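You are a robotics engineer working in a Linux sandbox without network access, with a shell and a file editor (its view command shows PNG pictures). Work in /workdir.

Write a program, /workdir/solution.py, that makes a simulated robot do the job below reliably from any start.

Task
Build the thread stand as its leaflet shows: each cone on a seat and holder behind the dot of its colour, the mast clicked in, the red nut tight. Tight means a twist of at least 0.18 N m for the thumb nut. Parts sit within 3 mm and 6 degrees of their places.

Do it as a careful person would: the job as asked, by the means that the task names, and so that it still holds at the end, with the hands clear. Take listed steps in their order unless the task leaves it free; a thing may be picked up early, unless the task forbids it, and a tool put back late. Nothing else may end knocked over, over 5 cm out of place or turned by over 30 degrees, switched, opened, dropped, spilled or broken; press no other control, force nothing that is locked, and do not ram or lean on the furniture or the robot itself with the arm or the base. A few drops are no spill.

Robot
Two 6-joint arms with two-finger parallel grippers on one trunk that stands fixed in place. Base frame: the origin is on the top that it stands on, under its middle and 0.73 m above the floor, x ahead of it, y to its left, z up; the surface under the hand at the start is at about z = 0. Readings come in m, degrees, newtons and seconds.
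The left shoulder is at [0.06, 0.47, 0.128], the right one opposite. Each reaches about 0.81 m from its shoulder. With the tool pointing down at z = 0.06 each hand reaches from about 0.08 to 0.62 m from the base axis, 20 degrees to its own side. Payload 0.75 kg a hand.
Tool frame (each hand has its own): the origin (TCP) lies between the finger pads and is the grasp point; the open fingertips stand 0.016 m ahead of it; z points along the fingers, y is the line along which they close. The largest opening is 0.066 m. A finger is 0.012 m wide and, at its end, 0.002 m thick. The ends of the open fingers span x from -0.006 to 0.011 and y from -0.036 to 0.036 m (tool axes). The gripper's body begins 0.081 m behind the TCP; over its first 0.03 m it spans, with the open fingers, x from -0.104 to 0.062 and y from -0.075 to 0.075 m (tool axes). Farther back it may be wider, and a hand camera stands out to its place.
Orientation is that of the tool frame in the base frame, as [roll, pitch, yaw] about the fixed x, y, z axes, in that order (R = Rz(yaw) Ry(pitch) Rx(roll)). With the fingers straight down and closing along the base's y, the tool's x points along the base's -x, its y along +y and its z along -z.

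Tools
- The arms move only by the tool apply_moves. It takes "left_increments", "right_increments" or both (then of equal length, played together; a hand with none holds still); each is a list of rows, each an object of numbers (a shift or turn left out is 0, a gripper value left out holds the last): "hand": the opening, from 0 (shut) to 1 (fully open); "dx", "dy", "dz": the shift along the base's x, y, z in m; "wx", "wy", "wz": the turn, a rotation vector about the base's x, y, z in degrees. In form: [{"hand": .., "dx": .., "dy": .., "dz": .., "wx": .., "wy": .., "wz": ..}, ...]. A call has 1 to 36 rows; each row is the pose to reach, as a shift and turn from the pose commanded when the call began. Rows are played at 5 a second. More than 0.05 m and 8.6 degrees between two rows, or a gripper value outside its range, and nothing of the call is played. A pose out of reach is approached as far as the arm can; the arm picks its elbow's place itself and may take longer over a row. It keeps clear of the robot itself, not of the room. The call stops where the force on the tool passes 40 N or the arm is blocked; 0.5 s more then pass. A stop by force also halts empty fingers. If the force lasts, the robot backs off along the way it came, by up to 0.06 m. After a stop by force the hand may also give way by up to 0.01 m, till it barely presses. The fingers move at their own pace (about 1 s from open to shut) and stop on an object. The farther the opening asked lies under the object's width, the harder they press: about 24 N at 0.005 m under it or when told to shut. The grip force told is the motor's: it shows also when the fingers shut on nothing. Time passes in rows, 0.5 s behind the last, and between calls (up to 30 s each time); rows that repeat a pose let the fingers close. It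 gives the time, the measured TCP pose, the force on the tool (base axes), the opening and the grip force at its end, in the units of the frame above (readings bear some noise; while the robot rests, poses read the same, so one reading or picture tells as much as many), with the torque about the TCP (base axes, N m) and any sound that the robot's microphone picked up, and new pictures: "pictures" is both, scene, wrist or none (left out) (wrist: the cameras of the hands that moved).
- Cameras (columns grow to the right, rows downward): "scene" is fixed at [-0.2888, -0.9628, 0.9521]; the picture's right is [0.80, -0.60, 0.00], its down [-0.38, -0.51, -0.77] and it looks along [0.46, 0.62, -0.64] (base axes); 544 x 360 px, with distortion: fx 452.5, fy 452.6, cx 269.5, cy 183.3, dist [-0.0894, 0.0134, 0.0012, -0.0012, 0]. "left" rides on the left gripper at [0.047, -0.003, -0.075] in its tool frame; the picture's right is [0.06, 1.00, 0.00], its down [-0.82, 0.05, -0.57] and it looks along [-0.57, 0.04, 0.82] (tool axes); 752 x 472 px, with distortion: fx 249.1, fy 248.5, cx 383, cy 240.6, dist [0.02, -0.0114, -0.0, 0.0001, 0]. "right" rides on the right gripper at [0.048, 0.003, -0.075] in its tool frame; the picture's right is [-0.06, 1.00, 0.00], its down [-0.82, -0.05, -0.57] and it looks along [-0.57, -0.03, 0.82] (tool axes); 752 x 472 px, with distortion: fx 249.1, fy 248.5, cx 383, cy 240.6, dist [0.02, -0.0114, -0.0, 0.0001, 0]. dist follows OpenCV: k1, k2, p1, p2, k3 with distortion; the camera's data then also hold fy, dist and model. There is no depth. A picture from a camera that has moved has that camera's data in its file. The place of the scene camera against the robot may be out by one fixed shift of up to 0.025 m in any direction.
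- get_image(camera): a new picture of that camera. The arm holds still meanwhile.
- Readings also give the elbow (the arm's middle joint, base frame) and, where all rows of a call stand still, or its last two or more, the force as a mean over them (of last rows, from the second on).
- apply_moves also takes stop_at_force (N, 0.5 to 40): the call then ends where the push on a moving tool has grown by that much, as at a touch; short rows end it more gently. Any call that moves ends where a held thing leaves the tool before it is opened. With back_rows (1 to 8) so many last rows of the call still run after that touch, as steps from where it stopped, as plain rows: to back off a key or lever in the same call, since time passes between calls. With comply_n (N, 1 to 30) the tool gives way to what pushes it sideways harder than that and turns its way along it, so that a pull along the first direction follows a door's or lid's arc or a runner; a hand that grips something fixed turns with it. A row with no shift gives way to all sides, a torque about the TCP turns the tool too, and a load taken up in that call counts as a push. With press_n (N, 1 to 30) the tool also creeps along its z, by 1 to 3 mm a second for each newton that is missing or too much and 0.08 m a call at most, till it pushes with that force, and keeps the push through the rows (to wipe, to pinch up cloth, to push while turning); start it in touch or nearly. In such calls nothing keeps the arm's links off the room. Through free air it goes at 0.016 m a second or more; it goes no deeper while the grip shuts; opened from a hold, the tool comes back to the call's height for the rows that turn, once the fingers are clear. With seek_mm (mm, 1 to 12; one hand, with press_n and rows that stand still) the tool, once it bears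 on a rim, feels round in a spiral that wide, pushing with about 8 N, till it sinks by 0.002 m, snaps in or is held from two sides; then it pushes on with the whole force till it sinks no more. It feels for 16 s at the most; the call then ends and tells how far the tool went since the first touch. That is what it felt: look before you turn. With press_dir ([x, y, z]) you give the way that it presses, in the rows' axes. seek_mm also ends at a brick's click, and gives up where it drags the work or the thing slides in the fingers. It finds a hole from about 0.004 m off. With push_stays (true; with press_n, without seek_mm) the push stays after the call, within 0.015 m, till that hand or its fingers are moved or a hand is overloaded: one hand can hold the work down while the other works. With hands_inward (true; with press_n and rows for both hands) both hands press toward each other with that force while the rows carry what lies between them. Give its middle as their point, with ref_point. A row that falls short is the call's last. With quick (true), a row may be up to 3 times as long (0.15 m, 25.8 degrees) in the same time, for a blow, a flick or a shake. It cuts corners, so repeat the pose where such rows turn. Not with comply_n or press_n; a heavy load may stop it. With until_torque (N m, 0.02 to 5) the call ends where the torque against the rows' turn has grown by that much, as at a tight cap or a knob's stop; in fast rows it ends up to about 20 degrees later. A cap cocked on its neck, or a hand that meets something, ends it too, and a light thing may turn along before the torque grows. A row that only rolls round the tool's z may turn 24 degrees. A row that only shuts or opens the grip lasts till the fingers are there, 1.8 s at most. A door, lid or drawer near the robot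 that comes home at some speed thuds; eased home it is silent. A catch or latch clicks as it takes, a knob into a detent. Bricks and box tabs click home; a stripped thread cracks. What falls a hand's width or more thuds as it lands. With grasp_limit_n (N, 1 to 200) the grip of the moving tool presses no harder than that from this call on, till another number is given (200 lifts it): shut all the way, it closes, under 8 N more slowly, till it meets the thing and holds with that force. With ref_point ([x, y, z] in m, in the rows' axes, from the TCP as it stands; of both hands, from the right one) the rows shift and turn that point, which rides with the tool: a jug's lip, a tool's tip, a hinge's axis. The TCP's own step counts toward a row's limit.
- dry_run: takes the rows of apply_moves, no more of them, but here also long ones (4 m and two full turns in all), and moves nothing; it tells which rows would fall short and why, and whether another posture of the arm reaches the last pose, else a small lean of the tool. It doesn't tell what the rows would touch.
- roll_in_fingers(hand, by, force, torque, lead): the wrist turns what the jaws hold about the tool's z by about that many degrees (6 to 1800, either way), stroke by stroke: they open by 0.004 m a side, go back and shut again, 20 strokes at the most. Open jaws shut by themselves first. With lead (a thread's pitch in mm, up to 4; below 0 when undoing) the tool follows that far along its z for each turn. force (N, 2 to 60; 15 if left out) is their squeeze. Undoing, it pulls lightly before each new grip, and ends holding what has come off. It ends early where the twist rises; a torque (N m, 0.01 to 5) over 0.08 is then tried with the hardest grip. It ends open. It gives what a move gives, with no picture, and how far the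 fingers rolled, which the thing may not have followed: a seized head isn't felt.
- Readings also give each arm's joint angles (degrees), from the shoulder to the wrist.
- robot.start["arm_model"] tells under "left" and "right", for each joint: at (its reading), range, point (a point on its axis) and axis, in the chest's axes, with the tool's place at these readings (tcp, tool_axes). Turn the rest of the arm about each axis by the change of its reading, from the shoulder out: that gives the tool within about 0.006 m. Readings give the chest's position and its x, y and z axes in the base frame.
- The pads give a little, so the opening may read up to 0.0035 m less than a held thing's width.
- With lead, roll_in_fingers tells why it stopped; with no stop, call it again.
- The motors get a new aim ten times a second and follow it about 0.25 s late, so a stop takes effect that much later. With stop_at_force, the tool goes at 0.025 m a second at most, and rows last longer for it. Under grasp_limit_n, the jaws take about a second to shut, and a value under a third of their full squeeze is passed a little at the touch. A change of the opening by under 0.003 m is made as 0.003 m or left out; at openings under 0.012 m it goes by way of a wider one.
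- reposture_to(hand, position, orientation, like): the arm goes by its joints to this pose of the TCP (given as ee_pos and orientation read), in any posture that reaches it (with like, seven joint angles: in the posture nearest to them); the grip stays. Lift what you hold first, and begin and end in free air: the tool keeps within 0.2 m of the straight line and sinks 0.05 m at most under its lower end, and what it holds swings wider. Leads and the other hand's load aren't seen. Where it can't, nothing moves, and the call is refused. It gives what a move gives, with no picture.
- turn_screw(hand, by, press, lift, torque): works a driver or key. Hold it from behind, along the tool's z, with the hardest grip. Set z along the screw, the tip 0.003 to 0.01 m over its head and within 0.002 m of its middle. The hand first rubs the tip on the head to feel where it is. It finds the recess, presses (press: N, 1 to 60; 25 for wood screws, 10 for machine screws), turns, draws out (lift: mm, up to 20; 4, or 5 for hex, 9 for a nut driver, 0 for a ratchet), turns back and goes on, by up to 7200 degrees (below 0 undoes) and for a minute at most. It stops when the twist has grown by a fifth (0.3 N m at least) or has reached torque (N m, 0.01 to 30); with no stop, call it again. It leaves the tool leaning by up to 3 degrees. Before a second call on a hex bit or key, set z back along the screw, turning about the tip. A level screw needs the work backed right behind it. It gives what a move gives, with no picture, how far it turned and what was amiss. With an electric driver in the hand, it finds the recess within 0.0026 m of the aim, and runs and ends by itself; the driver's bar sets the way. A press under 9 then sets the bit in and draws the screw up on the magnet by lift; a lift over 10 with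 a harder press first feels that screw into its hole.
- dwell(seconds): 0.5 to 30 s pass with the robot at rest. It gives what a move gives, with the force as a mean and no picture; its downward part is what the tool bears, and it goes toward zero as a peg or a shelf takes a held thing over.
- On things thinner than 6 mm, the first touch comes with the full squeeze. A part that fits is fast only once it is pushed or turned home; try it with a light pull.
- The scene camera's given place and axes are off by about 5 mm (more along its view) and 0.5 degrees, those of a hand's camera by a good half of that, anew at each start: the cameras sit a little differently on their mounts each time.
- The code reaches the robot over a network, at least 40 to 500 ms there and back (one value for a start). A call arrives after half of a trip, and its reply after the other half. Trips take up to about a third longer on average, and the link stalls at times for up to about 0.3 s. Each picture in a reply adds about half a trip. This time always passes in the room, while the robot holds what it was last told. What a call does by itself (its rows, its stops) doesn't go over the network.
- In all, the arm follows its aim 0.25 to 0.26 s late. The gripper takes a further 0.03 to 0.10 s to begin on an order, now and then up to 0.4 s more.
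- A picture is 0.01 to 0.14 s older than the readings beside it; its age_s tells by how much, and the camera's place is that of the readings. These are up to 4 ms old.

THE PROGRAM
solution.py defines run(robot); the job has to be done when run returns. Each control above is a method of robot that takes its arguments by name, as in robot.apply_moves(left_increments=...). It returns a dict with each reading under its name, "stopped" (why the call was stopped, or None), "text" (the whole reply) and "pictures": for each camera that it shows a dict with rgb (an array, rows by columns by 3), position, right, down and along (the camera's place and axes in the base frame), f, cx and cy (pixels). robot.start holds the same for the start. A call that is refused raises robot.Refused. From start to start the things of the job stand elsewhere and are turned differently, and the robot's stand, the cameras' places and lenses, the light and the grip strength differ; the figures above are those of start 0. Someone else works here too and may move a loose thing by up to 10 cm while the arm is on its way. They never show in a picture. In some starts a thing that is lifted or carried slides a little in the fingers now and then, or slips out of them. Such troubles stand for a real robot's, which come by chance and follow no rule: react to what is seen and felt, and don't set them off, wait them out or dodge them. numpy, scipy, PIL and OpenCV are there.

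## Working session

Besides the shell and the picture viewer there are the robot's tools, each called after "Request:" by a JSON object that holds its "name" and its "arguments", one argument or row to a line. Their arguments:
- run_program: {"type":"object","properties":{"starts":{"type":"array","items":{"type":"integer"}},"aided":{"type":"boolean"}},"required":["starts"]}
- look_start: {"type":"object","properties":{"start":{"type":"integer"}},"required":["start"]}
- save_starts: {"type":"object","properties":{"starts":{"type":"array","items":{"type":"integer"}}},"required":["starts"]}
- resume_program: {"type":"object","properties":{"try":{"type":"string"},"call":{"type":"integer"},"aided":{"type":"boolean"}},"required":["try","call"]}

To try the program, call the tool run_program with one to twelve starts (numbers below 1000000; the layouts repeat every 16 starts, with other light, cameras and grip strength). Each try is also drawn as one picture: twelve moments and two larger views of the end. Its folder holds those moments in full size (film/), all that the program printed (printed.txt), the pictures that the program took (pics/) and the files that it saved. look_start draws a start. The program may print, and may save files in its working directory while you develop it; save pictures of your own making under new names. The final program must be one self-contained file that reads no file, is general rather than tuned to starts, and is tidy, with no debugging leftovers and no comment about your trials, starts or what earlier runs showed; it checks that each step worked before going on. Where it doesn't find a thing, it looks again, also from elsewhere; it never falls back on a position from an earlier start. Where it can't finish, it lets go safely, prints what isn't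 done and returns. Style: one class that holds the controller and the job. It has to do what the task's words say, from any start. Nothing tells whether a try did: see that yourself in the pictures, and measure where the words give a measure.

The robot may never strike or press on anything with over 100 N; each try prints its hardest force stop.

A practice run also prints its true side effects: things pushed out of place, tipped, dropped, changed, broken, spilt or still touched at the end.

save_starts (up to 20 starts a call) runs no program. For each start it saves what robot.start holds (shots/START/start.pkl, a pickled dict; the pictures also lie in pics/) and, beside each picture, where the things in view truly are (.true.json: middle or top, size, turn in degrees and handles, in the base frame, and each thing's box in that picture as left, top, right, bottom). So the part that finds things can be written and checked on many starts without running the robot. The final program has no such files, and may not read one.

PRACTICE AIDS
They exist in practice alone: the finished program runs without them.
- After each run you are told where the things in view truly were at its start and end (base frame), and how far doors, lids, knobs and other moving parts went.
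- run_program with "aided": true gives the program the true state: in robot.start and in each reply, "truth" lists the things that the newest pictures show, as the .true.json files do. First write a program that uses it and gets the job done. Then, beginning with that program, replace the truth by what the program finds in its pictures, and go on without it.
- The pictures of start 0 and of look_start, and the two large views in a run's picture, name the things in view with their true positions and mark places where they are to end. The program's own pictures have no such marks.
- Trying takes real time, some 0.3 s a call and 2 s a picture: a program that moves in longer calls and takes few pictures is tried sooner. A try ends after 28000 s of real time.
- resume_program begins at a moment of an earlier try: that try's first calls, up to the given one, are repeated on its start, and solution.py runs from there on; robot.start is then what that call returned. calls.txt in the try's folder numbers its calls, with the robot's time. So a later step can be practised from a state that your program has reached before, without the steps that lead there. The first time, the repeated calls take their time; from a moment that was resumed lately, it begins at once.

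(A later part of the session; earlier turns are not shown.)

```bash
cd /workdir && cat src/50_see.py src/55_find.py
```

```text
    # ------------------------------------------------------------ seeing

    def look(self, arm):
        """A new picture of the arm's camera, straightened, with the fingers masked out."""
        reply = self.robot.apply_moves(**{arm.side + "_increments": [{"dz": 0.0}]}, pictures="wrist")
        self.take_readings(arm, reply)
        self.feel_grip(arm)
        rgb = reply["pictures"][arm.side]["rgb"].astype(np.float32)
        image = cv2.GaussianBlur(cv2.remap(rgb, arm.straighten, None, cv2.INTER_CUBIC,
                                           borderMode=cv2.BORDER_REPLICATE), (0, 0), 0.6).clip(0)
        view = Record(arm=arm, q=arm.q, opening=arm.opening, image=image, focal=arm.focal, centre=arm.centre, cache={},
                      gradients=[cv2.Sobel(image, -1, *order, ksize=1, scale=0.5) for order in ((1, 0), (0, 1))])
        if len(arm.finger_views) < 5 and not arm.held:
            self.measure_mount(view)
        view.clear = self.clear_pixels(arm, arm.opening)
        return self.place_view(view)

    def place_view(self, view):
        view.tool = self.tool(view.arm, view.q)
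        view.camera = view.tool @ view.arm.mount
        view.from_base = inverse(view.camera)
        return view

    @staticmethod
    def clear_pixels(arm, opening, fingers=True):
        rows, columns = arm.straighten.shape[:2]
        covered = ((arm.straighten < 1) | (arm.straighten > (columns - 2, rows - 2))).any(2).astype(np.uint8)
        covered[[0, -1]] = covered[:, [0, -1]] = 1
        lens = Record(from_base=inverse(arm.mount), focal=arm.focal, centre=arm.centre)
        for hull in FINGER_HULLS if fingers else ():
            for corners in np.split(both_fingers(np.array(hull) * MM, opening), 2):
                cv2.fillConvexPoly(covered, cv2.convexHull(project(lens, corners)[0].clip(-9e3, 9e3).astype(np.int32)), 1)
        return cv2.dilate(covered, np.ones((7, 7), np.uint8)) == 0

    def measure_mount(self, view):
        """Finds how the camera truly sits on the hand from the fingers' edges in its picture."""
        arm = view.arm
        dusk = view.image.max(2).clip(55, 110)
        dusk = np.dstack([dusk] * 3)
        lens = Record(camera=arm.told_mount, from_base=inverse(arm.told_mount), focal=arm.focal, centre=arm.centre,
                      clear=self.clear_pixels(arm, 0, fingers=False),
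                      gradients=[cv2.Sobel(dusk, -1, *order, ksize=1, scale=0.5) for order in ((1, 0), (0, 1))])
        fingers = Record(shape=finger_outline(view.opening), pose=shift())
        fit = fit_outline([lens], [fingers], spread_of(3, 3, 3, 0.15, 0.15, 0.15), arm.told_mount, (), (26, 14, 8, 4, 3, 2))
        if fit.support > 0.5:
            arm.finger_views.append(to_twist(inverse(fit.pose)))
            arm.mount = from_twist(np.median(arm.finger_views, 0)) @ arm.told_mount

    def stand(self):
        """The plate and what sits on it."""
        return [self.plate] + [part for part in self.parts if part.placed]

    def sight_plate(self, view, guess=None):
        """The plate's pose as this view shows it; good sightings are kept for the calibration."""
        stand = [t for t in self.stand() if t.kind in ("plate", "seat", "holder")]
        others = self.obstacles(*stand) + self.in_hand(view)
        if guess is not None:
            fit = fit_outline([view], [thing("plate", guess)], spread_of(15, 15, 15, 3, 3, 3), None, others,
                              (12, 9, 7, 5, 4, 3, 2, 2))
        else:
            fit = fit_outline([view], stand, spread_of(2, 2, 2, 0.4, 0.4, 0.4), view.tool, others, (5, 3, 2))
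        if fit.support < 0.45 or fit.count < 60:
            return None
        exact = fit_outline([view], [Record(shape=t.shape, pose=fit.pose @ inverse(self.plate.pose) @ t.pose) for t in stand],
                            spread_of(3, 3, 3, 0.6, 0.6, 0.6), view.camera, others, (2,))
        doubt = (2 * inverse(exact.information + np.diag(spread_of(20, 20, 20, 4, 4, 4) ** -2))
                 + np.diag(spread_of(0.3, 0.3, 0.3, 0.07, 0.07, 0.07) ** 2))
        self.sightings.append(Record(arm=view.arm, q=view.q, plate=view.from_base @ exact.pose,
                                     weights=np.linalg.cholesky(inverse(doubt)).T))
        return fit.pose

    def calibrate(self):
        """Solves for the plate's place and each arm's errors, so that all sightings agree."""
        arms = list(self.arms.values())
        usual = np.r_[np.array([1, 1, 1, 2, 2, 3, 0.1, 0.1, 1]) * DEG, spread_of(0.5, 0.5, 0.5, 0.2, 0.2, 0.2)]
        groups = [(k, arm, [s for s in self.sightings if s.arm is arm]) for k, arm in enumerate(arms)]
        groups = [(k, arm, *(np.array([getattr(s, name) for s in seen]) for name in ("q", "plate", "weights")))
                  for k, arm, seen in groups if seen]

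        def misfit(x):
            plate, errors = shift(x[0], x[1]) @ turn(2, x[2]), x[3:].reshape(2, -1)
            terms = [(errors / usual).ravel()]
            for k, arm, q, seen, weights in groups:
                off = inverse(self.tool(arm, q, errors[k]) @ arm.mount) @ plate @ inverse(seen)
                twists = np.c_[off[:, :3, 3], Rotation.from_matrix(off[:, :3, :3]).as_rotvec()]
                terms.append((weights @ twists[..., None]).ravel())
            return np.concatenate(terms)

        old = self.plate.pose
        start = np.r_[old[:2, 3], np.arctan2(old[1, 0], old[0, 0]), arms[0].errors, arms[1].errors]
        x = least_squares(misfit, start, loss="soft_l1", f_scale=2, x_scale=0.01, max_nfev=12, ftol=1e-3).x
        arms[0].errors, arms[1].errors = x[3:].reshape(2, -1)
        change = shift(x[0], x[1]) @ turn(2, x[2]) @ inverse(old)
        for t in filter(None, [self.plate, self.block, self.leaflet, *self.parts]):
            t.pose = change @ t.pose

    @staticmethod
    def in_hand(view):
        held = view.arm.held
        return [Record(shape=held.part.shape, pose=view.tool @ held.pose)] if held else []

    def next_view(self, arm, points, worth, lowest=0.27):
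        """Goes to a pose, unlike the arm's earlier ones, that shows the most of the points; and looks."""
        x, y, z, swing, lean = self.random.uniform((0.08, -0.6, lowest, -110 * DEG, -15 * DEG),
                                                   (0.5, 0.6, 0.31, 110 * DEG, 35 * DEG), (1500, 5)).T
        shoulder = SHOULDER[arm.side]
        tools = shift(x, shoulder[1] + y, z) @ pointing(np.arctan2(y, x - shoulder[0]) + swing, lean)
        q = self.solve(arm, tools)
        usable = np.isfinite(q[:, 0]) & (np.abs(tools[:, 1, 3]) < 0.62) & ((tools[:, 1, 3] < 0.3) | (tools[:, 0, 3] < 0.3))
        q, cameras = q[usable], tools[usable] @ arm.mount
        lens = Record(from_base=inverse(cameras), focal=arm.focal, centre=arm.centre)
        roomy = cv2.erode(self.clear_pixels(arm, FULL_OPENING).astype(np.uint8), np.ones((31, 31), np.uint8))
        rays = points - cameras[:, None, :3, 3]
        distance = np.linalg.norm(rays, axis=2)
        shown = lookup(roomy, project(lens, points)[0]) * (-rays[..., 2] / distance > 0.6)
        gains = (shown * worth * np.minimum(0.4 / distance, 1.4)).sum(1) / worth.sum()
        for earlier in arm.cameras:
            apart = np.linalg.norm((cameras - earlier)[:, :3] * [0.2, 0.2, 0.2, 1], axis=(1, 2))
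            gains *= 1 - 0.7 * np.exp(-(apart / 0.14) ** 2)
        for k in np.argsort(-gains * (1 - 0.08 * np.abs(q - arm.q).max(1)))[:40]:
            if (self.gaps(arm, q[k:k + 1], FULL_OPENING, self.obstacles()).min() > 0.012
                    and self.travel(arm, q[k], None if arm.held else FULL_OPENING, 0 if self.floor else 0.13)):
                arm.cameras = arm.cameras[-5:] + [cameras[k]]
                worth[shown[k] > 0] *= 0.15
                break
        return self.look(arm)

    def plate_points(self):
        return apply(self.plate.pose, np.array([(x, y, PLATE_TOP) for y in PIN_Y for x in (DOT_X, 0.02)]))

    def gauge_arm(self, arm, views):
        """Calibrates the arm from several views of the plate."""
        self.engage(arm)
        for _ in range(10):
            if sum(s.arm is arm for s in self.sightings) >= 5:
                return True
            views.append(self.next_view(arm, self.plate_points(), np.ones(8)))
            dots = find_dots(views[-1])
            if dots or sum(s.arm is arm for s in self.sightings) >= 2:
                if self.sight_plate(views[-1], dots[0] if dots else None) is not None:
                    self.calibrate()
        return self.gauged(arm)

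    def gauged(self, arm):
        return sum(s.arm is arm for s in self.sightings) >= 3

    # ------------------------------------------------------------ finding the parts

    def match(self, views, part, spread=spread_of(9, 9, 1.2, 0.4, 0.4, 9), reaches=(4, 3, 2), but=()):
        """Fits the part near its pose, and rates the fit by edges and colour."""
        others = self.obstacles(part, *but) + [t for t in self.in_hand(views[0]) if t.shape is not part.shape]
        fit = fit_outline(views, [part], spread, shift(*middle_of(part)), others, reaches)
        share = colour_share(views[0], part.colour, apply(fit.pose, part.shape.probes))[0] if part.colour else 1
        fit.quality = fit.support * min(1, fit.shown / 0.7) * min(1, 0.3 + share) * min(1, fit.count / 25)
        return fit

    def confirmation(self, views, part, but=()):
        """How well each of the views shows the part just where it is thought to be."""
        return [self.match([view], part, spread_of(2, 2, 1, 0.3, 0.3, 1.5), (3, 2), but).quality for view in views]

    def vacant(self, points, *but):
        """Which of the points lie over the work area, and not over a known thing."""
        x, y = apply(inverse(self.plate.pose), points)[:, :2].T
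        free = (-0.42 < x) & (x < 0.36) & (np.abs(y) < 0.52)
        for t in self.obstacles(*but):
            near = free & (np.abs(points - middle_of(t))[:, :2] < t.shape.reach).all(1)
            free[near] = distance_to(t.shape, apply(inverse(t.pose), points[near] * [1, 1, 0] + [0, 0, 0.008])) > 0.006
        return free

    def detect(self, view, kind, colour, within, most, but=()):
        """Things of the kind that the view shows standing where within() allows, the best fitting first."""
        shape = SHAPES[kind]
        found = [thing(kind, pose, colour) for pose in likely_poses(view, shape, colour, resting(shape, 0), within, most)]
        for part in found:
            fit = self.match([view], part, but=but)
            part.pose, part.quality = fit.pose, fit.quality
        return sorted(found, key=lambda part: -part.quality)

    def missing(self):
        counts = [(kind, colour, count - sum((p.kind, p.colour) == (kind, colour) for p in self.parts))
                  for kind, colour, count in KIT]
        return [entry for entry in counts if entry[2]]

    def find_parts(self, views, fresh, need):
        """Adds the missing parts that one of the fresh views shows and another view confirms."""
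        for kind, colour, count in self.missing():
            for view in fresh:
                for part in self.detect(view, kind, colour, self.vacant, 2 * count + 2) if count else ():
                    if (count and part.quality > need and self.vacant(middle_of(part)[None])[0]
                            and max(self.confirmation([v for v in views if v is not view], part)) > need - 0.1):
                        self.parts.append(part)
                        count -= 1

    def find_moved(self, view, part, radius, need):
        """Looks for the part standing on the table round its last place; tells whether the view shows it."""
        kind, colour, but = ("mast in block", "wood", (part, self.block)) if part.kind == "mast" else (part.kind, part.colour, (part,))

        def within(points):
            return self.vacant(points, *but) & (np.linalg.norm((points - part.pose[:3, 3])[:, :2], axis=1) < radius)

        for best in self.detect(view, kind, colour, within, 4, but)[:1]:
            dbg('again', round(best.quality, 2), difference(best.pose, part.pose)[:3] * 1000)
            if best.quality > need:
                part.pose = best.pose
                if part.kind == "mast":
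                    self.block.pose, part.pose = best.pose, best.pose @ shift(z=MAST_FOOT)
                return True
        return False

    def find_fallen(self, views, part, radius, tilts):
        """Looks for the part in any attitude, also on the stand; tells whether two of the views agree on it."""
        def within(points):
            free = np.linalg.norm((points - part.pose[:3, 3])[:, :2], axis=1) < radius
            free[free] = self.room(points[free]) > 2 * MM
            return free

        shape, spread, found = part.shape, spread_of(6, 6, 5, 7, 7, 7), []
        rests = [rest for tilt in tilts for level in (0, PLATE_TOP) for rest in resting(shape, tilt * DEG, None, level)]
        guesses = [thing(part.kind, pose, part.colour)
                   for pose in likely_poses(views[0], shape, part.colour or "steel", rests, within, 20)]
        sites = [site for site in self.sites if site.base.placed or site.base is self.plate]
        threaded = [thing(part.kind, shift(z=up) @ self.site_pose(site), part.colour)
                    for site in sites for up in (0, 6 * MM, 11 * MM)]
        for guess in guesses + threaded:
            free = any(guess is g for g in guesses)
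            fit = self.match(views[:1], guess, spread if free else spread_of(0.6, 0.6, 3, 0.5, 0.5, 2))
            if fit.quality > 0.35:
                guess.pose = fit.pose
                guess.pose = self.match(views, guess, spread if free else spread_of(0.6, 0.6, 3, 0.5, 0.5, 2), (6, 4, 3, 2)).pose
                skin = apply(guess.pose, shape.skin)
                gap = min(skin[:, 2].min(), self.room(skin).min())
                if abs(gap) < 5 * MM or not free:
                    found.append((np.sort(self.confirmation(views, guess))[-2:] @ (0.7, 0.3), guess.pose))
        quality, pose = max(found, key=lambda f: f[0], default=(0, None))
        dbg('fallen', round(quality, 2), pose is not None and np.r_[apply(pose, shape.middle) * 1000, np.arccos(pose[2, 2].clip(-1, 1)) / DEG])
        if quality > 0.5:
            level = pose[2, 2] > np.cos(5 * DEG)
            part.pose = shift(*apply(pose, shape.middle)) @ turn(2, yaw_of(pose)) @ shift(*-shape.middle) if level else pose
        return quality > 0.5

    def search(self, part):
        """Looks from several sides for a part that is no longer where it was."""
        arms = sorted(filter(self.gauged, self.arms.values()), key=lambda arm: np.linalg.norm(SHOULDER[arm.side] - part.pose[:3, 3]))
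        grid = np.array([(x, y, 0) for x in np.linspace(-1, 1, 7) for y in np.linspace(-1, 1, 7)])
        views = []
        for turn_number, radius in enumerate((0.13, 0.2, 0.3, 0.5)):
            arm, worth = arms[turn_number % 2 * (len(arms) - 1)], np.exp(-(grid ** 2).sum(1))
            self.engage(arm)
            for _ in range(4):
                views.insert(0, self.next_view(arm, part.pose[:3, 3] * [1, 1, 0] + 0.8 * radius * grid, worth,
                                               0.27 if part.kind == "mast" else 0.17))
                if (self.find_moved(views[0], part, radius + 0.1, 0.75)
                        or len(views) > 1 and self.find_fallen(views[:4], part, radius + 0.1, part.shape.falls + part.shape.askew)):
                    part.lost = False
                    return
        raise Unfinished(f"the {part.kind} is lost")

    def find_leaflet(self, views):
        """Places the leaflet, which leans behind the plate, by its edges in all views."""
        shape, best = SHAPES["leaflet"], []
        places = np.array([(x, y, 0) for x in np.arange(0.06, 0.17, 0.003) for y in np.arange(-0.08, 0.08, 0.005)])
        places = apply(self.plate.pose, places)
        for rest in turn(2, np.arange(-6, 6.1, 1.5) * DEG):
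            samples = np.c_[apply(rest, shape.edges[::2, :3]), shape.edges[::2, 3:] @ rest[:3, :3].T]
            scores = sum(edge_scores(view, places, samples) ** 2 for view in views)
            best.append((scores.max(), shift(*places[scores.argmax()]) @ rest))
        self.leaflet = thing("leaflet", max(best, key=lambda b: b[0])[1])

    def split_mast(self):
        mast, = (part for part in self.parts if part.kind == "mast in block")
        self.block = thing("block", mast.pose)
        vars(mast).update(vars(thing("mast", mast.pose @ shift(z=MAST_FOOT))))

    def survey(self):
        """Finds the plate, calibrates the right arm on it and finds the parts."""
        right, left = self.arms["right"], self.arms["left"]
        row = np.array([(x, y, 0) for x in (0.3, 0.38) for y in np.arange(-0.5, 0.1, 0.04)])
        worth, views = np.ones(len(row)), []
        self.engage(right)
        while self.plate is None and len(views) < 12:
            views.append(self.next_view(right, row, worth))
            dots = find_dots(views[-1])
            if dots:
                self.plate, self.dot_colours = thing("plate", dots[0]), dots[1]
                self.sight_plate(views[-1], dots[0])
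        if self.plate is None or not self.gauge_arm(right, views):
            raise Unfinished("the base plate was not found")
        cells = np.array([(x, y, 0) for x in np.arange(-0.33, 0.21, 0.04) for y in np.arange(-0.38, 0.39, 0.04)
                          if x < 0.1 or abs(y) > 0.2])
        cells = apply(self.plate.pose, cells)
        cells = cells[np.linalg.norm(cells - SHOULDER["right"] * [1, 1, 0], axis=1) > 0.12]
        worth = np.ones(len(cells))
        views += [self.next_view(right, cells, worth) for _ in range(3)]
        if self.plate.pose[1, 3] > -0.3:
            self.gauge_arm(left, views)
        self.find_leaflet([self.place_view(view) for view in views])
        for need in (0.75, 0.55):
            self.find_parts(views, views[::-1], need)
        for attempt in range(16):
            if not self.missing():
                self.floor = 0.0
                self.split_mast()
                self.fixtures.append(thing("other kits", self.plate.pose))
                return
            arm = left if attempt // 4 % 2 and self.gauged(left) else right
            self.engage(arm)
            views.append(self.next_view(arm, cells, worth))
            self.find_parts(views, views[-1:], 0.55)
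        raise Unfinished("not found: " + ", ".join(f"{colour} {kind}" for kind, colour, _ in self.missing()))
```

```bash
cd /workdir && cat src/60_plan.py
```

```text
    # ------------------------------------------------------------ planning a grasp

    def rate(self, arm, tools, rise, opening, part):
        """The cost of coming down by rise to each of the tool poses; infinite where it can't be done."""
        q = self.solve(arm, shift(z=np.linspace(0, rise, 3))[:, None] @ tools)
        able, costs = np.isfinite(q).all((0, 2)), np.full(len(tools), np.inf)
        if able.any():
            q = q[:, able]
            gaps = self.gaps(arm, q.reshape(-1, 6), opening, self.obstacles(part))
            gaps = np.delete(gaps, 1, axis=1).reshape(3, able.sum(), -1).min(0)
            margins = np.minimum(q - JOINT_LOW, JOINT_HIGH - q).min(0)
            costs[able] = (3 * ((1 - gaps / 0.025).clip(0) ** 4).sum(1) + ((1 - margins / (18 * DEG)).clip(0) ** 2).sum(1)
                           + 0.1 * (q[0, :, [3, 5]] ** 2).sum(0) + np.where(gaps.min(1) > 1.2 * MM, 0, np.inf))
        return costs

    @staticmethod
    def symmetries(shape):
        return turn(2, np.arange(0, 2 * np.pi - 0.01, 2 * np.pi / (shape.turns or 24)))

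    def grasps(self, part, lean):
        """Tool poses that take the part at this lean from its axis, with the fingertips clear of the table."""
        shape = part.shape
        turns = self.symmetries(shape)
        if not shape.turns:
            turns = turn(2, np.arctan2(part.pose[2, 1], part.pose[2, 0])) @ turns
        tools = part.pose @ shift(z=shape.grip) @ turns @ pointing(0, lean) @ shift(*-PAD * [part.kind != "nut", 1, 1])
        tools = tools[(np.abs(tools[:, 2, 1]) < 0.1) & (tools[:, 2, 2] < -0.5)]
        lowest = apply(tools, np.array(FINGER_HULLS[0]) * MM)[..., 2].min(1)
        return shift(z=(3.2 * MM - lowest).clip(0)) @ tools

    @staticmethod
    def approach_height(part, tool):
        """How far above its grasp the tool has its fingertips well over the part."""
        return apply(part.pose, np.vstack(part.shape.corners))[:, 2].max() + 0.045 - tool[2, 3]

    @staticmethod
    def delivering(shape, poses, in_hand):
        """The tool's poses with the shape at these poses, or higher if the fingertips reach below it."""
        tools = poses @ inverse(in_hand)
        tips = apply(tools, np.array(FINGER_HULLS[0]) * MM)[..., 2].min(-1)
        return shift(z=(apply(poses, np.vstack(shape.corners))[..., 2].min(-1) + 1.8 * MM - tips).clip(0)) @ tools

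    def best_delivery(self, arm, part, in_hand, site):
        """The cost and the tool pose of the best way to put the part, held so, on the site."""
        tools = self.delivering(part.shape, self.site_pose(site) @ self.symmetries(part.shape), in_hand)
        costs = self.rate(arm, tools, site.depth + HOVER, min(part.shape.width + 0.011, FULL_OPENING), part)
        return costs.min() + 4 * np.isinf(costs).mean() * (site.kind == "nut"), tools[costs.argmin()]

    def best_grasp(self, arm, part, site):
        """The cheapest grasp with which the arm can both take the part and put it on the site; or None."""
        plans = []
        for lean in LEANS if part.pose[2, 2] > 0.99 else LEANS_AFTER_FALL:
            tools = self.grasps(part, lean)
            if len(tools):
                costs = self.rate(arm, tools, self.approach_height(part, tools[0]), part.shape.width + 0.022, part)
                if np.isfinite(costs.min()):
                    tool = tools[costs.argmin()]
                    in_hand = inverse(tool) @ part.pose
                    cost = costs.min() + self.best_delivery(arm, part, in_hand, site)[0] + 2 * lean ** 2
                    cost += 2 * part.failures.count((arm.side, lean))
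                    plans.append(Record(arm=arm, cost=cost, lean=lean, grasp=inverse(part.pose) @ tool, site=site))
        return min((plan for plan in plans if np.isfinite(plan.cost)), key=lambda plan: plan.cost, default=None)

    def table_sites(self, part, near, rest=turn(2, np.pi / 2)):
        """Free places on the table, the nearest first, at which the part can be put down so turned."""
        if part.kind == "mast" and rest[2, 2] == 1:
            return [Record(kind="table", base=self.block, offset=shift(z=MAST_FOOT), depth=0.03, rank=0)]
        places = apply(self.plate.pose, np.array([(x, y, 0) for x in np.arange(-0.26, 0.15, 0.02)
                                                  for y in np.arange(-0.38, 0.39, 0.02)]))
        spots = places[:, None] + apply(rest, part.shape.probes[::2]) * [1, 1, 0] + [0, 0, 0.008]
        places = places[self.room(spots, part).min(1) > 0.026]
        return [Record(kind="table", base=None, offset=shift(*place) @ rest, depth=0.0, rank=0)
                for place in places[np.argsort(np.linalg.norm(places[:, :2] - near[:2], axis=1))]]

    def cheapest(self, part, site):
        plans = filter(None, (self.best_grasp(arm, part, site) for arm in self.arms.values() if self.gauged(arm)))
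        return min(plans, key=lambda plan: plan.cost, default=None)

    def part_for(self, site):
        loose = [p for p in self.parts if not p.placed and p.kind == site.kind and site.colour in (None, p.colour)]
        return max(loose, key=lambda p: (p.lost, p is self.current, p.pose[1, 3]))

    def foreseen(self, part, pose, site):
        """The cheapest way to take the part from this pose to the site, once the earlier sites are filled."""
        poses = [p.pose for p in self.parts]
        for earlier in self.sites[:site.rank]:
            if earlier.part is None:
                self.part_for(earlier).pose = self.site_pose(earlier)
        part.pose = pose
        plan = self.cheapest(part, site)
        for p, pose in zip(self.parts, poses):
            p.pose = pose
        return plan

    def relays(self, part, site, stops):
        """Plans for a first step to one of the stops, each after the cost of the whole way to the site."""
        options = []
        for stop in stops:
            onward = self.foreseen(part, self.site_pose(stop), site) if len(options) < 6 else None
            first = onward and self.cheapest(part, stop)
            options += [(first.cost + onward.cost + 2, first)] if first else []
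        return options

    def plan(self, part, site):
        """Which arm takes the part, and how: straight to the site, or first to a handier place or attitude."""
        direct = self.foreseen(part, part.pose, site)
        if direct and direct.cost < 5:
            return direct
        handy = np.array([0.24, 0.7 * self.plate.pose[1, 3]])
        standing = self.table_sites(part, handy)[:120:3]
        options = self.relays(part, site, standing) + ([(direct.cost, direct)] if direct else [])
        if not options and part.pose[2, 2] < 0.7 and len(part.shape.falls) > 1:
            sides = resting(part.shape, part.shape.falls[1] * DEG, np.arange(8) * np.pi / 4)
            lying = [stop for rest in sides for stop in self.table_sites(part, handy, rest)[:9:4]]
            for goal in [site, *standing[:3]]:
                options = options or self.relays(part, goal, lying)
        if options:
            return min(options, key=lambda option: option[0])[1]
        if any(not self.gauged(arm) and self.gauge_arm(arm, []) for arm in self.arms.values()):
            return self.plan(part, site)
        raise Unfinished(f"there is no way to take the {part.kind} to its place")

    @staticmethod
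    def site_pose(site):
        return site.base.pose @ site.offset if site.base else site.offset
```

```bash
cd /workdir && cat src/70_handle.py
```

```text
    # ------------------------------------------------------------ taking a part

    def locate(self, view, part):
        """Updates the part's pose from the view, also if it has been moved a little; tells whether it shows."""
        height, tilt = (4, 4) if part.pose[2, 2] < 0.998 else (0.2, 0.1) if part.kind == "mast" else (3, 0.6)
        fit = self.match([view], part, spread_of(8, 8, height, tilt, tilt, 6), (14, 9, 6, 4, 3, 2))
        dbg('locate', part.kind, round(fit.quality, 2), difference(fit.pose, part.pose) / [MM, MM, MM, DEG, DEG, DEG])
        if fit.quality < 0.65 and self.find_moved(view, part, 0.14, max(fit.quality + 0.05, 0.5)):
            return True
        if fit.quality > 0.45:
            part.pose = fit.pose
        return fit.quality > 0.45

    def pick(self, part, plan):
        """Takes the part, after making sure from close by of where it is."""
        arm, opening = plan.arm, min(part.shape.width + 0.022, FULL_OPENING)
        self.engage(arm)
        tool = part.pose @ plan.grasp
        rise, contact = self.approach_height(part, tool), apply(plan.grasp, PAD)
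        hover = shift(z=rise) @ tool
        part.failures.append((arm.side, plan.lean))
        if not self.travel(arm, self.solve(arm, hover), opening, max(0.13, hover[2, 3] - 0.025)):
            raise Setback(f"the way to the {part.kind} is barred")
        for height in (rise - 0.024, 2 * MM):
            before = part.pose
            part.lost = not self.locate(self.look(arm), part)
            change = difference(part.pose @ shift(*contact), before @ shift(*contact))
            change[3:] *= (0, 0, part.shape.turns > 0 or abs(part.pose[2, 2]) < 0.7)
            if part.lost or np.linalg.norm(change[:2]) > 0.012 or abs(change[5]) > 10 * DEG:
                part.failures.pop()
                raise Setback(f"the {part.kind} is not where it was")
            change[:3] = apply(part.pose, contact) - apply(tool, PAD)
            tool = moved(tool @ shift(*PAD), change) @ shift(*-PAD)
            self.slide(arm, shift(z=height) @ tool, 0.008)
        if not self.settle(arm, tool, 1.6 * MM, 1.8 * MM, 2):
            self.settle(arm, tool, 2.5 * MM, 3 * MM, 3)
        dbg('at grasp', difference(self.tool(arm), tool) / [MM, MM, MM, DEG, DEG, DEG])
        self.set_opening(arm, 0)
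        dbg('width', arm.opening * 1000)
        if abs(arm.opening - part.shape.width) > 6 * MM:
            self.set_opening(arm, opening)
            self.slide(arm, shift(z=rise) @ tool)
            raise Setback(f"the fingers missed the {part.kind}")
        arm.held = Record(part=part, pose=inverse(self.tool(arm)) @ part.pose)
        mouths = [self.site_pose(site)[2, 3] + site.depth for site in self.sites if self.is_over(part, site)]
        lift = max([0.04 * (part.kind == "mast"), 0.02] + [mouth + HOVER - part.pose[2, 3] for mouth in mouths if mouth < part.pose[2, 3] + 0.08])
        self.slide(arm, shift(z=lift) @ self.tool(arm), 0.008)
        self.check_hold(self.look(arm))

    def is_over(self, part, site):
        return np.linalg.norm((part.pose - self.site_pose(site))[:2, 3]) < 0.012

    def check_hold(self, view):
        """Finds how the held part sits between the fingers."""
        arm, held = view.arm, view.arm.held
        held.part.pose = view.tool @ held.pose
        pads = view.tool @ shift(*PAD)
        fit = fit_outline([view], [held.part], spread_of(0.8, 1, 0.8, 0.5, 0.7, 0.7), pads, (), (5, 4, 3, 2))
        if fit.support < 0.6:
            first, most = fit.support, 45 if held.part.kind == "mast" else 18
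            for swing, sunk in itertools.product(np.arange(-most, most + 1, 4.5) * DEG, (0, 0.007, 0.014)):
                slid = Record(shape=held.part.shape, pose=shift(z=-sunk) @ pads @ turn(1, swing) @ inverse(pads) @ held.part.pose)
                wide = fit_outline([view], [slid], spread_of(3, 1.5, 3, 1, 3, 1.5), pads, (), (12, 7, 4, 2))
                wide.support -= 0.1 * abs(swing) + 2 * sunk
                fit = wide if wide.support > max(first + 0.08, fit.support) and wide.count > 20 else fit
            dbg('wide', round(first, 2), round(fit.support, 2))
        dbg('in hand', round(fit.support, 2), fit.count, to_twist(inverse(view.tool) @ fit.pose @ inverse(held.pose)) / [MM, MM, MM, DEG, DEG, DEG])
        if fit.support > 0.4:
            held.pose = inverse(view.tool) @ fit.pose
        if held.part.kind == "mast":
            self.sight_foot(view)

    @staticmethod
    def sight_foot(view):
        """Tilts the held mast about the pads, so that its foot lies at the first edge down its plain face."""
        held = view.arm.held
        eye = apply(inverse(held.pose), view.arm.mount[:3, 3])
        facing = turn(2, np.round(np.arctan2(eye[1], eye[0]) / (np.pi / 2)) * np.pi / 2)
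        edge = apply(held.pose @ facing, np.array([(8, y, 0) for y in range(-4, 5)]) * MM)
        tilts = shift(*PAD) @ turn(1, np.arange(-7, 7, 0.1) * DEG) @ shift(*-PAD)
        pixels = project(view, apply(view.tool @ tilts, edge))[0]
        strength = np.linalg.norm(cv2.remap(view.gradients[1], pixels.astype(np.float32), None, cv2.INTER_CUBIC).mean(1), axis=1)
        peaks = (strength[1:-1] > np.maximum(strength[:-2], strength[2:])) & (strength[1:-1] > 5)
        dbg('foot', (np.flatnonzero(peaks) - 69) / 10, strength[1:-1][peaks], strength[:40].max())
        if peaks.any() and lookup(view.clear, pixels[:peaks.argmax() + 2]).all():
            held.pose = tilts[peaks.argmax() + 1] @ held.pose

    # ------------------------------------------------------------ putting it in place

    def seen_site(self, view, site):
        """The site's pose as this view shows it."""
        seen = self.sight_plate(view) if site.base is self.plate else None
        if site.base is self.plate: dbg('plate', None if seen is None else (seen @ site.offset - self.site_pose(site))[:3, 3] * 1000)
        return self.site_pose(site) if seen is None else seen @ site.offset

    def sight_mast(self, view):
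        """Updates the pose of the standing mast and of what sits on it."""
        top = [site.part for site in self.sites[12:] if site.part]
        others = self.obstacles(*top) + self.in_hand(view)
        fit = fit_outline([view], top, spread_of(3, 3, 1.5, 0.25, 0.25, 1), top[0].pose @ shift(z=0.19), others, (10, 7, 5, 3, 2))
        dbg('mast', round(fit.support, 2), fit.count, difference(fit.pose @ shift(z=0.2), top[0].pose @ shift(z=0.2)) / [MM, MM, MM, DEG, DEG, DEG])
        if fit.support > 0.45:
            change = shift(*difference(fit.pose @ shift(z=0.19), top[0].pose @ shift(z=0.19))[:3])
            for part in top:
                part.pose = change @ part.pose

    def peek(self, arm, hover):
        """Looks at the mast's top from beside the hover pose, where the held part doesn't hide it."""
        across = (0.025, -0.025) if arm.held.part.kind == "bar" else (0, 0.02, -0.02)
        for offset in itertools.product((-0.028, -0.015), across):
            q = self.solve(arm, shift(*hover[:2, :2] @ offset) @ hover)
            if np.isfinite(q[0]) and self.travel(arm, q):
                return self.sight_mast(self.look(arm))

    def align(self, arm, site):
        """Brings the held part just over the site's mouth; gives the pose that it is to have there."""
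        part, above = arm.held.part, shift(z=site.depth + HOVER)
        cost, home = self.best_delivery(arm, part, arm.held.pose, site)
        if np.isfinite(cost) and site.base and site.base.kind == "mast":
            self.peek(arm, above @ home)
            home = shift(*(self.site_pose(site) - home @ arm.held.pose)[:3, 3]) @ home
        if not (np.isfinite(cost) and self.travel(arm, self.solve(arm, above @ home))):
            raise Setback(f"the way to the {part.kind}'s place is barred")
        for _ in range(4):
            view = self.look(arm)
            self.check_hold(view)
            pose, held = self.seen_site(view, site), view.tool @ arm.held.pose
            step = 2 * np.pi / (part.shape.turns or 3600)
            pose = pose @ turn(2, step * np.round(yaw_of(inverse(pose) @ held) / step))
            error = difference(above @ pose, held)
            dbg('align', error / [MM, MM, MM, DEG, DEG, DEG])
            if np.linalg.norm(error[:2]) < 2.5 * MM and abs(error[2]) < 4 * MM and np.linalg.norm(error[3:]) < 2 * DEG:
                break
            self.slide(arm, above @ self.delivering(part.shape, pose, arm.held.pose), 0.008)
        return pose

    def lower(self, arm, home, depth):
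        """Lowers the held part through the site's mouth; tells whether it went all the way.

        The part counts as blocked where the arm trails its aim by more than it gives under a light push.
        """
        self.settle(arm, shift(z=depth + 3 * MM) @ home, 0.6 * MM, 2 * MM, 3)
        dbg('mouth', difference(self.tool(arm), shift(z=depth + 3 * MM) @ home) / [MM, MM, MM, DEG, DEG, DEG])
        give = np.clip(0.05 * ((home[:3, 3] - SHOULDER[arm.side])[:2] ** 2).sum(), 6.5 * MM, 15 * MM)
        aim = max(depth - 0.011, 0)
        while True:
            r = self.slide(arm, shift(z=aim) @ home, 0.007 if aim == 0 and depth > 0.04 else 0.003, touching=True)
            level = self.tool(arm)[2, 3] - home[2, 3]
            dbg('lowered', difference(self.tool(arm), shift(z=aim) @ home) / [MM, MM, MM, DEG, DEG, DEG], round(aim * 1000), r[arm.side + '_contact_force'])
            if level < 2.5 * MM or level - aim > give:
                if level > np.clip(0.6 * depth, 4.5 * MM, 7.5 * MM): dbg('BLOCKED', round(level * 1000))
                return level < np.clip(0.6 * depth, 4.5 * MM, 7.5 * MM)
            aim = 0 if aim > 0 and level < depth - 0.007 else aim - 0.005

    def click(self, arm):
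        """Pushes the mast home; tells whether it was heard to snap in."""
        for force in (15, 22, 29):
            if not self.clicked:
                reply = self.command(arm, [arm.command] * 8, press_n=force, press_dir=[0, 0, -1])
                dbg('press', force, apply(self.tool(arm), arm.held.pose[:3, 3]) * 1000, reply['text'].split('heard')[1:])
        return self.clicked

    def turning(self, arm, stud, step):
        """The joint path that turns the tool about the stud in such steps, as far as it can go."""
        angles = step * np.arange(46)
        yaw = yaw_of(inverse(stud) @ self.tool(arm) @ arm.held.pose)
        nuts = stud @ shift(z=angles.clip(max=0) * PITCH / (2 * np.pi)) @ turn(2, yaw + angles)
        path = self.solve(arm, nuts @ inverse(arm.held.pose))[1:]
        path = path[:np.argmin(np.r_[np.abs(np.diff(path, axis=0, prepend=[arm.q])).max(1) < 25 * DEG, False])]
        others = [t for t in self.obstacles() if t.kind not in ("mast", "bar", "collar")]
        return path[:np.argmin(np.r_[self.gaps(arm, path, 0.045, others).min(1) > 0.008, False])]

    def twist(self, arm, reply):
        """The torque against clockwise turning, as the wrist's last joint bears it."""
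        return -np.dot(reply[arm.side + "_moment"], forward(arm.side, arm.q)[:3, 2])

    def wring(self, arm, nut, drag):
        """Turns the seated nut on in small steps; gives the greatest twist that it bore beyond the drag."""
        twists = [0, 0]
        for q in self.turning(arm, nut, -3 * DEG)[:8]:
            twists.append(self.twist(arm, self.play(arm, [q, q], touching=True)) - drag)
            dbg('tight', round(twists[-1], 2), round(arm.q[5] / DEG))
            if min(twists[-2:]) > TIGHT:
                break
        return np.minimum(twists[1:], twists[:-1]).max()

    def turn_back(self, arm, nut):
        """Lets go of the nut, turns the hand back as far as it goes and grips anew."""
        self.set_opening(arm, SHAPES["nut"].width + 0.012)
        path = self.turning(arm, nut, 7 * DEG)
        if len(path):
            self.play(arm, path)
            self.settle(arm, self.tool(arm, path[-1]), 0.8 * MM, 2 * MM, 2)
        self.set_opening(arm, 0)
        self.feel_grip(arm)

    def tighten(self, arm, stud):
        """Screws the held nut down from this pose, stroke by stroke; tells whether it got tight."""
        drag, twists, lead = [], [0], 0.0
        for _ in range(45):
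            nut = stud @ shift(z=-min(lead, THREAD_LENGTH) - MM)
            path = self.turning(arm, nut, -7 * DEG)[:-2]
            if len(path):
                reply = self.play(arm, path, touching=True, until_torque=0.15)
                dbg('turn', len(path), apply(self.tool(arm), arm.held.pose[:3, 3]) * 1000, round(arm.q[5] / DEG), reply[arm.side + '_contact_force'], round(self.twist(arm, reply), 2), reply[arm.side + '_width'])
                if reply["stopped"]:
                    twists.append(self.wring(arm, nut, max(np.median(drag or [0]), 0.06)))
                else:
                    drag.append(self.twist(arm, reply))
                    lead += 7 * DEG * len(path) * PITCH / (2 * np.pi)
            if max(twists) > TIGHT or sum(twist > 0.8 * TIGHT for twist in twists) > 2:
                return True
            if lead > 2.2 * THREAD_LENGTH:
                break
            self.turn_back(arm, nut)
        return False

    def release(self, arm, pose):
        """Lets go of the held part, which now has this pose, and draws the fingers clear of it."""
        part, arm.held = arm.held.part, None
        part.pose = pose
        self.set_opening(arm, min(part.shape.width + 0.011, FULL_OPENING))
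        tool = self.tool(arm)
        self.slide(arm, shift(z=self.approach_height(part, tool) - 0.01) @ tool, 0.01)

    def insert(self, arm, site, stop_short):
        """Brings the held part onto the site, feeling round if need be; gives the pose it has there."""
        shape = arm.held.part.shape
        for nudge in np.array([(0, 0), (0, 0), (2, 0), (-2, 0), (0, 2), (0, -2)]) * MM:
            pose = shift(z=stop_short) @ self.align(arm, site)
            home = self.delivering(shape, pose, arm.held.pose)
            home, self.clicked = shift(*home[:2, :2] @ nudge) @ home, False
            if self.lower(arm, home, site.depth - stop_short) and (site.kind != "mast" or self.click(arm)):
                return pose
            self.slide(arm, shift(z=site.depth - stop_short + HOVER) @ home, 0.008)
        raise Setback(f"the {arm.held.part.kind} does not go in")

    def deliver(self, arm, site):
        """Puts the held part on the site, fastens it, lets go and looks whether it sits there."""
        part = arm.held.part
        pose = self.insert(arm, site, {"nut": THREAD_LENGTH, "mast": 2 * MM}.get(site.kind, 0))
        fast = site.kind != "nut" or self.tighten(arm, pose)
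        if site.kind == "nut": dbg('TIGHT', fast)
        self.release(arm, self.site_pose(site))
        part.failures = []
        if not self.sits(arm, part, site):
            part.lost = True
            raise Setback(f"the {part.kind} does not sit in its place")
        if not fast:
            raise Unfinished("the nut does not get tight")
        if site.kind != "table":
            part.placed, site.part = True, part
            if site.base is self.plate:
                self.calibrate()

    def sits(self, arm, part, site):
        """Looks whether the part sits on the site; in doubt, also from elsewhere."""
        across = 3 if site.kind == "table" else 0.6
        for attempt in range(3):
            view = self.next_view(arm, part.pose[None, :3, 3], np.ones(1)) if attempt else self.look(arm)
            part.pose = pose = self.seen_site(view, site)
            fit = self.match([view], part, spread_of(across, across, 4, 0.2, 0.2, 2), (8, 5, 3, 2))
            dbg('placed', round(fit.quality, 2), difference(fit.pose, pose) / [MM, MM, MM, DEG, DEG, DEG])
            part.pose = self.site_pose(site)
            if fit.quality > 0.4 and abs(fit.pose[2, 3] - pose[2, 3]) < (3 if site.kind == "nut" else 6) * MM:
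                return True
        return False

    def set_aside(self, arm):
        """Puts the held part down on the nearest free place."""
        part = arm.held.part
        for site in self.table_sites(part, self.tool(arm)[:3, 3])[:120:3]:
            if self.best_delivery(arm, part, arm.held.pose, site)[0] < 5:
                return self.deliver(arm, site)
        raise Unfinished(f"there is no room to put the {part.kind} down")

    # ------------------------------------------------------------ the job

    def install(self, site, early):
        """Takes a fitting part to the site or a step nearer to it; tells whether that was the last step.

        Before the site's turn, the part is only brought out of a place where it would get hemmed in.
        """
        self.current = part = self.part_for(site)
        if part.lost:
            self.search(part)
            if self.is_over(part, site) and abs(part.pose[2, 3] - self.site_pose(site)[2, 3]) < 4 * MM and (
                    site.kind not in ("mast", "nut") or self.clicked):
                part.pose, part.placed, site.part = self.site_pose(site), True, part
                return True
        plan = self.plan(part, site)
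        if not (early and plan.site is site):
            dbg('PLAN', part.kind, part.pose[:2, 3] * 1000, plan.arm.side, round(plan.lean / DEG), round(plan.cost, 2), plan.site.kind)
            self.pick(part, plan)
            self.deliver(plan.arm, plan.site)
        return plan.site is site

    def free_hands(self):
        for arm in self.arms.values():
            if arm.held:
                self.set_aside(arm)

    def work_at(self, site, early=False):
        for _ in range(12):
            try:
                self.free_hands()
                if site.part or self.install(site, early):
                    return
            except Setback as setback:
                dbg('SETBACK', setback)
                print(f"Starting the step anew: {setback}.")
        raise Unfinished(f"the {site.kind} could not be put in place")

    def lay_out_sites(self):
        """The places of the parts, in the leaflet's order."""
        def site(kind, colour, base, offset, mouth):
            return Record(kind=kind, colour=colour, base=base, offset=offset, depth=mouth - offset[2, 3], part=None)

        for kind, height in (("seat", 0), ("holder", 11 * MM), ("cone", 11 * MM)):
            self.sites += [site(kind, colour if kind == "cone" else None, self.plate, shift(0, y, PLATE_TOP + height), PIN_TOP)
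                           for y, colour in zip(PIN_Y, self.dot_colours)]
        mast, = (part for part in self.parts if part.kind == "mast")
        self.sites += [site("mast", None, self.plate, shift(z=PLATE_TOP + 0.4 * MM), SOCKET_TOP),
                       site("bar", None, mast, shift(z=164.5 * MM) @ turn(2, np.pi / 2), 201 * MM),
                       site("collar", None, mast, shift(z=176.5 * MM), 201 * MM),
                       site("nut", None, mast, shift(z=186.5 * MM), 201 * MM)]
        for rank, place in enumerate(self.sites):
            place.rank = rank

    def withdraw(self):
        """Puts down what is still held, and takes the hands out of the way."""
        try:
            self.free_hands()
        except (Setback, Unfinished) as trouble:
            print(f"While putting down: {trouble}.")
        for arm in self.arms.values():
            if not arm.held:
                self.park(arm)

    def build(self):
        try:
            self.survey()
            self.lay_out_sites()
            for site in self.sites[:8]:
                self.work_at(site)
            for site in self.sites[12:]:
                self.work_at(site, early=True)
            for site in self.sites[8:]:
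                self.work_at(site)
            print("The thread stand is built.")
        except (Unfinished, self.robot.Refused) as trouble:
            dbg('UNFINISHED', trouble)
            left = [" ".join(filter(None, (site.colour, site.kind))) for site in self.sites if site.part is None]
            print(f"Not finished: {trouble}. Not in place: {', '.join(left) or 'all parts'}.")
        self.withdraw()


def run(robot):
    ThreadStandBuilder(robot).build()
```

Request:
{"name": "run_program", "arguments": {
  "starts": [11,12],
  "aided": true
}}

```text
start 11: the program ran to its end; ended at 951 s after 526 calls; force stops 0; side effects: ts mast is still touched; picture: runs/021_start11/film.png
truly, at the start (base frame, m): cone seat middle [0.264, 0.096, 0.006], turned -113.0 degrees; cone holder middle [0.291, 0.185, 0.021], turned -107.0 degrees; overlock thread cone middle [0.278, -0.44, 0.054], turned -61.0 degrees; cone seat middle [0.272, 0.28, 0.006], turned -70.0 degrees; cone holder middle [0.157, 0.164, 0.021], turned -75.0 degrees; overlock thread cone middle [0.494, -0.437, 0.054], turned -69.0 degrees; cone seat middle [0.375, 0.162, 0.006], turned -103.0 degrees; cone holder middle [0.243, -0.027, 0.021], turned -84.0 degrees; overlock thread cone middle [0.296, -0.352, 0.054], turned 168.0 degrees; cone seat middle [0.449, 0.259, 0.006], turned -2.0 degrees; cone holder middle [0.188, 0.034, 0.021], turned -84.0 degrees; overlock thread cone middle [0.384, -0.346, 0.054], turned -94.0 degrees; thread guide bar middle [0.123, -0.048, 0.006], turned -97.0 degrees; brass collar middle [0.196, -0.426, 0.005], turned -103.0 degrees; square mast middle [0.192, -0.313, 0.111], turned -67.0 degrees; thumb nut middle [0.191, -0.123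, 0.008], turned -95.0 degrees
truly, at the end (base frame, m): cone seat middle [0.36, -0.214, 0.018], turned -126.0 degrees; cone holder middle [0.163, 0.109, 0.015], turned 16.0 degrees; overlock thread cone middle [0.359, 0.053, 0.066], turned -5.0 degrees; cone seat middle [0.36, -0.028, 0.018], turned 105.0 degrees; overlock thread cone middle [0.358, -0.028, 0.077], turned -21.0 degrees; cone seat middle [0.361, -0.132, 0.018], turned -71.0 degrees; overlock thread cone middle [0.36, -0.132, 0.077], turned -174.0 degrees; cone seat middle [0.427, -0.02, 0.014], turned 160.0 degrees; overlock thread cone middle [0.361, -0.214, 0.077], turned 18.0 degrees; thread guide bar middle [0.123, -0.048, 0.006], turned -97.0 degrees; brass collar middle [0.196, -0.426, 0.005], turned -103.0 degrees; square mast middle [0.358, -0.078, 0.152], turned 175.0 degrees; thumb nut middle [0.191, -0.123, 0.008], turned -95.0 degrees; thread stand leaflet middle [0.544, -0.01, 0.133], turned -93.0 degrees; mast block middle [0.192, -0.313, 0.02], turned -67.0 degrees
Starting the step anew: the seat slipped out of the fingers.
Starting the step anew: the seat slipped out of the fingers.
Starting the step anew: the seat slipped out of the fingers.
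Starting the step anew: the holder slipped out of the fingers.
Starting the step anew: the holder slipped out of the fingers.
Starting the step anew: the holder slipped out of the fingers.
Starting the step anew: the holder is not where it was.
Starting the step anew: the holder slipped out of the fingers.
Starting the step anew: the cone slipped out of the fingers.
Starting the step anew: the cone slipped out of the fingers.
Starting the step anew: the cone slipped out of the fingers.
Starting the step anew: the cone slipped out of the fingers.
Starting the step anew: the mast slipped out of the fingers.
Starting the step anew: the mast does not go in.
Not finished: there is no room to put the mast down. Not in place: mast, bar, collar, nut.
While putting down: there is no room to put the mast down.
real 648 cpu 84

start 12: the program ran to its end; ended at 812 s after 381 calls; force stops 2, the hardest at 44 N; side effects: none; picture: runs/021_start12/film.png
truly, at the start (base frame, m): cone seat middle [0.335, 0.091, 0.006], turned -82.0 degrees; cone holder middle [0.173, 0.131, 0.021], turned 112.0 degrees; overlock thread cone middle [0.343, -0.494, 0.054], turned -94.0 degrees; cone seat middle [0.363, 0.204, 0.006], turned -87.0 degrees; cone holder middle [0.302, -0.004, 0.021], turned -121.0 degrees; overlock thread cone middle [0.573, -0.433, 0.054], turned -93.0 degrees; cone seat middle [0.411, 0.097, 0.006], turned -85.0 degrees; cone holder middle [0.288, -0.084, 0.021], turned -89.0 degrees; overlock thread cone middle [0.376, -0.361, 0.054], turned -88.0 degrees; cone seat middle [0.464, 0.226, 0.006], turned 26.0 degrees; cone holder middle [0.242, -0.02, 0.021], turned -89.0 degrees; overlock thread cone middle [0.471, -0.397, 0.054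], turned -96.0 degrees; thread guide bar middle [0.148, -0.088, 0.006], turned 73.0 degrees; brass collar middle [0.481, -0.193, 0.005], turned 79.0 degrees; square mast middle [0.245, -0.326, 0.111], turned -114.0 degrees; thumb nut middle [0.303, -0.187, 0.008], turned 7.0 degrees
truly, at the end (base frame, m): cone seat middle [0.41, 0.003, 0.018], turned -111.0 degrees; cone holder middle [0.411, -0.264, 0.044], turned 99.0 degrees; overlock thread cone middle [0.343, -0.494, 0.054], turned -94.0 degrees; cone seat middle [0.411, -0.078, 0.018], turned -144.0 degrees; cone holder middle [0.41, -0.078, 0.044], turned -60.0 degrees; overlock thread cone middle [0.573, -0.433, 0.054], turned -93.0 degrees; cone seat middle [0.41, -0.182, 0.018], turned -91.0 degrees; cone holder middle [0.41, -0.182, 0.044], turned -103.0 degrees; overlock thread cone middle [0.376, -0.361, 0.054], turned -88.0 degrees; cone seat middle [0.41, -0.265, 0.018], turned 6.0 degrees; cone holder middle [0.335, -0.077, 0.015], turned -5.0 degrees; overlock thread cone middle [0.471, -0.397, 0.054], turned -96.0 degrees; thread guide bar middle [0.148, -0.088, 0.006], turned 73.0 degrees; brass collar middle [0.416, -0.144, 0.047], turned 47.0 degrees; square mast middle [0.245, -0.326, 0.111], turned -114.0 degrees; thumb nut middle [0.303, -0.187, 0.008], turned 7.0 degrees
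Starting the step anew: the seat slipped out of the fingers.
Starting the step anew: the seat slipped out of the fingers.
Starting the step anew: the seat slipped out of the fingers.
Starting the step anew: the seat is not where it was.
Starting the step anew: the holder slipped out of the fingers.
Starting the step anew: the holder is not where it was.
Starting the step anew: the holder slipped out of the fingers.
Starting the step anew: the holder slipped out of the fingers.
Starting the step anew: the holder is not where it was.
Starting the step anew: the holder slipped out of the fingers.
Starting the step anew: the collar slipped out of the fingers.
Not finished: there is no way to take the collar to its place. Not in place: yellow cone, green cone, purple cone, pink cone, mast, bar, collar, nut.
real 505 cpu 79
```

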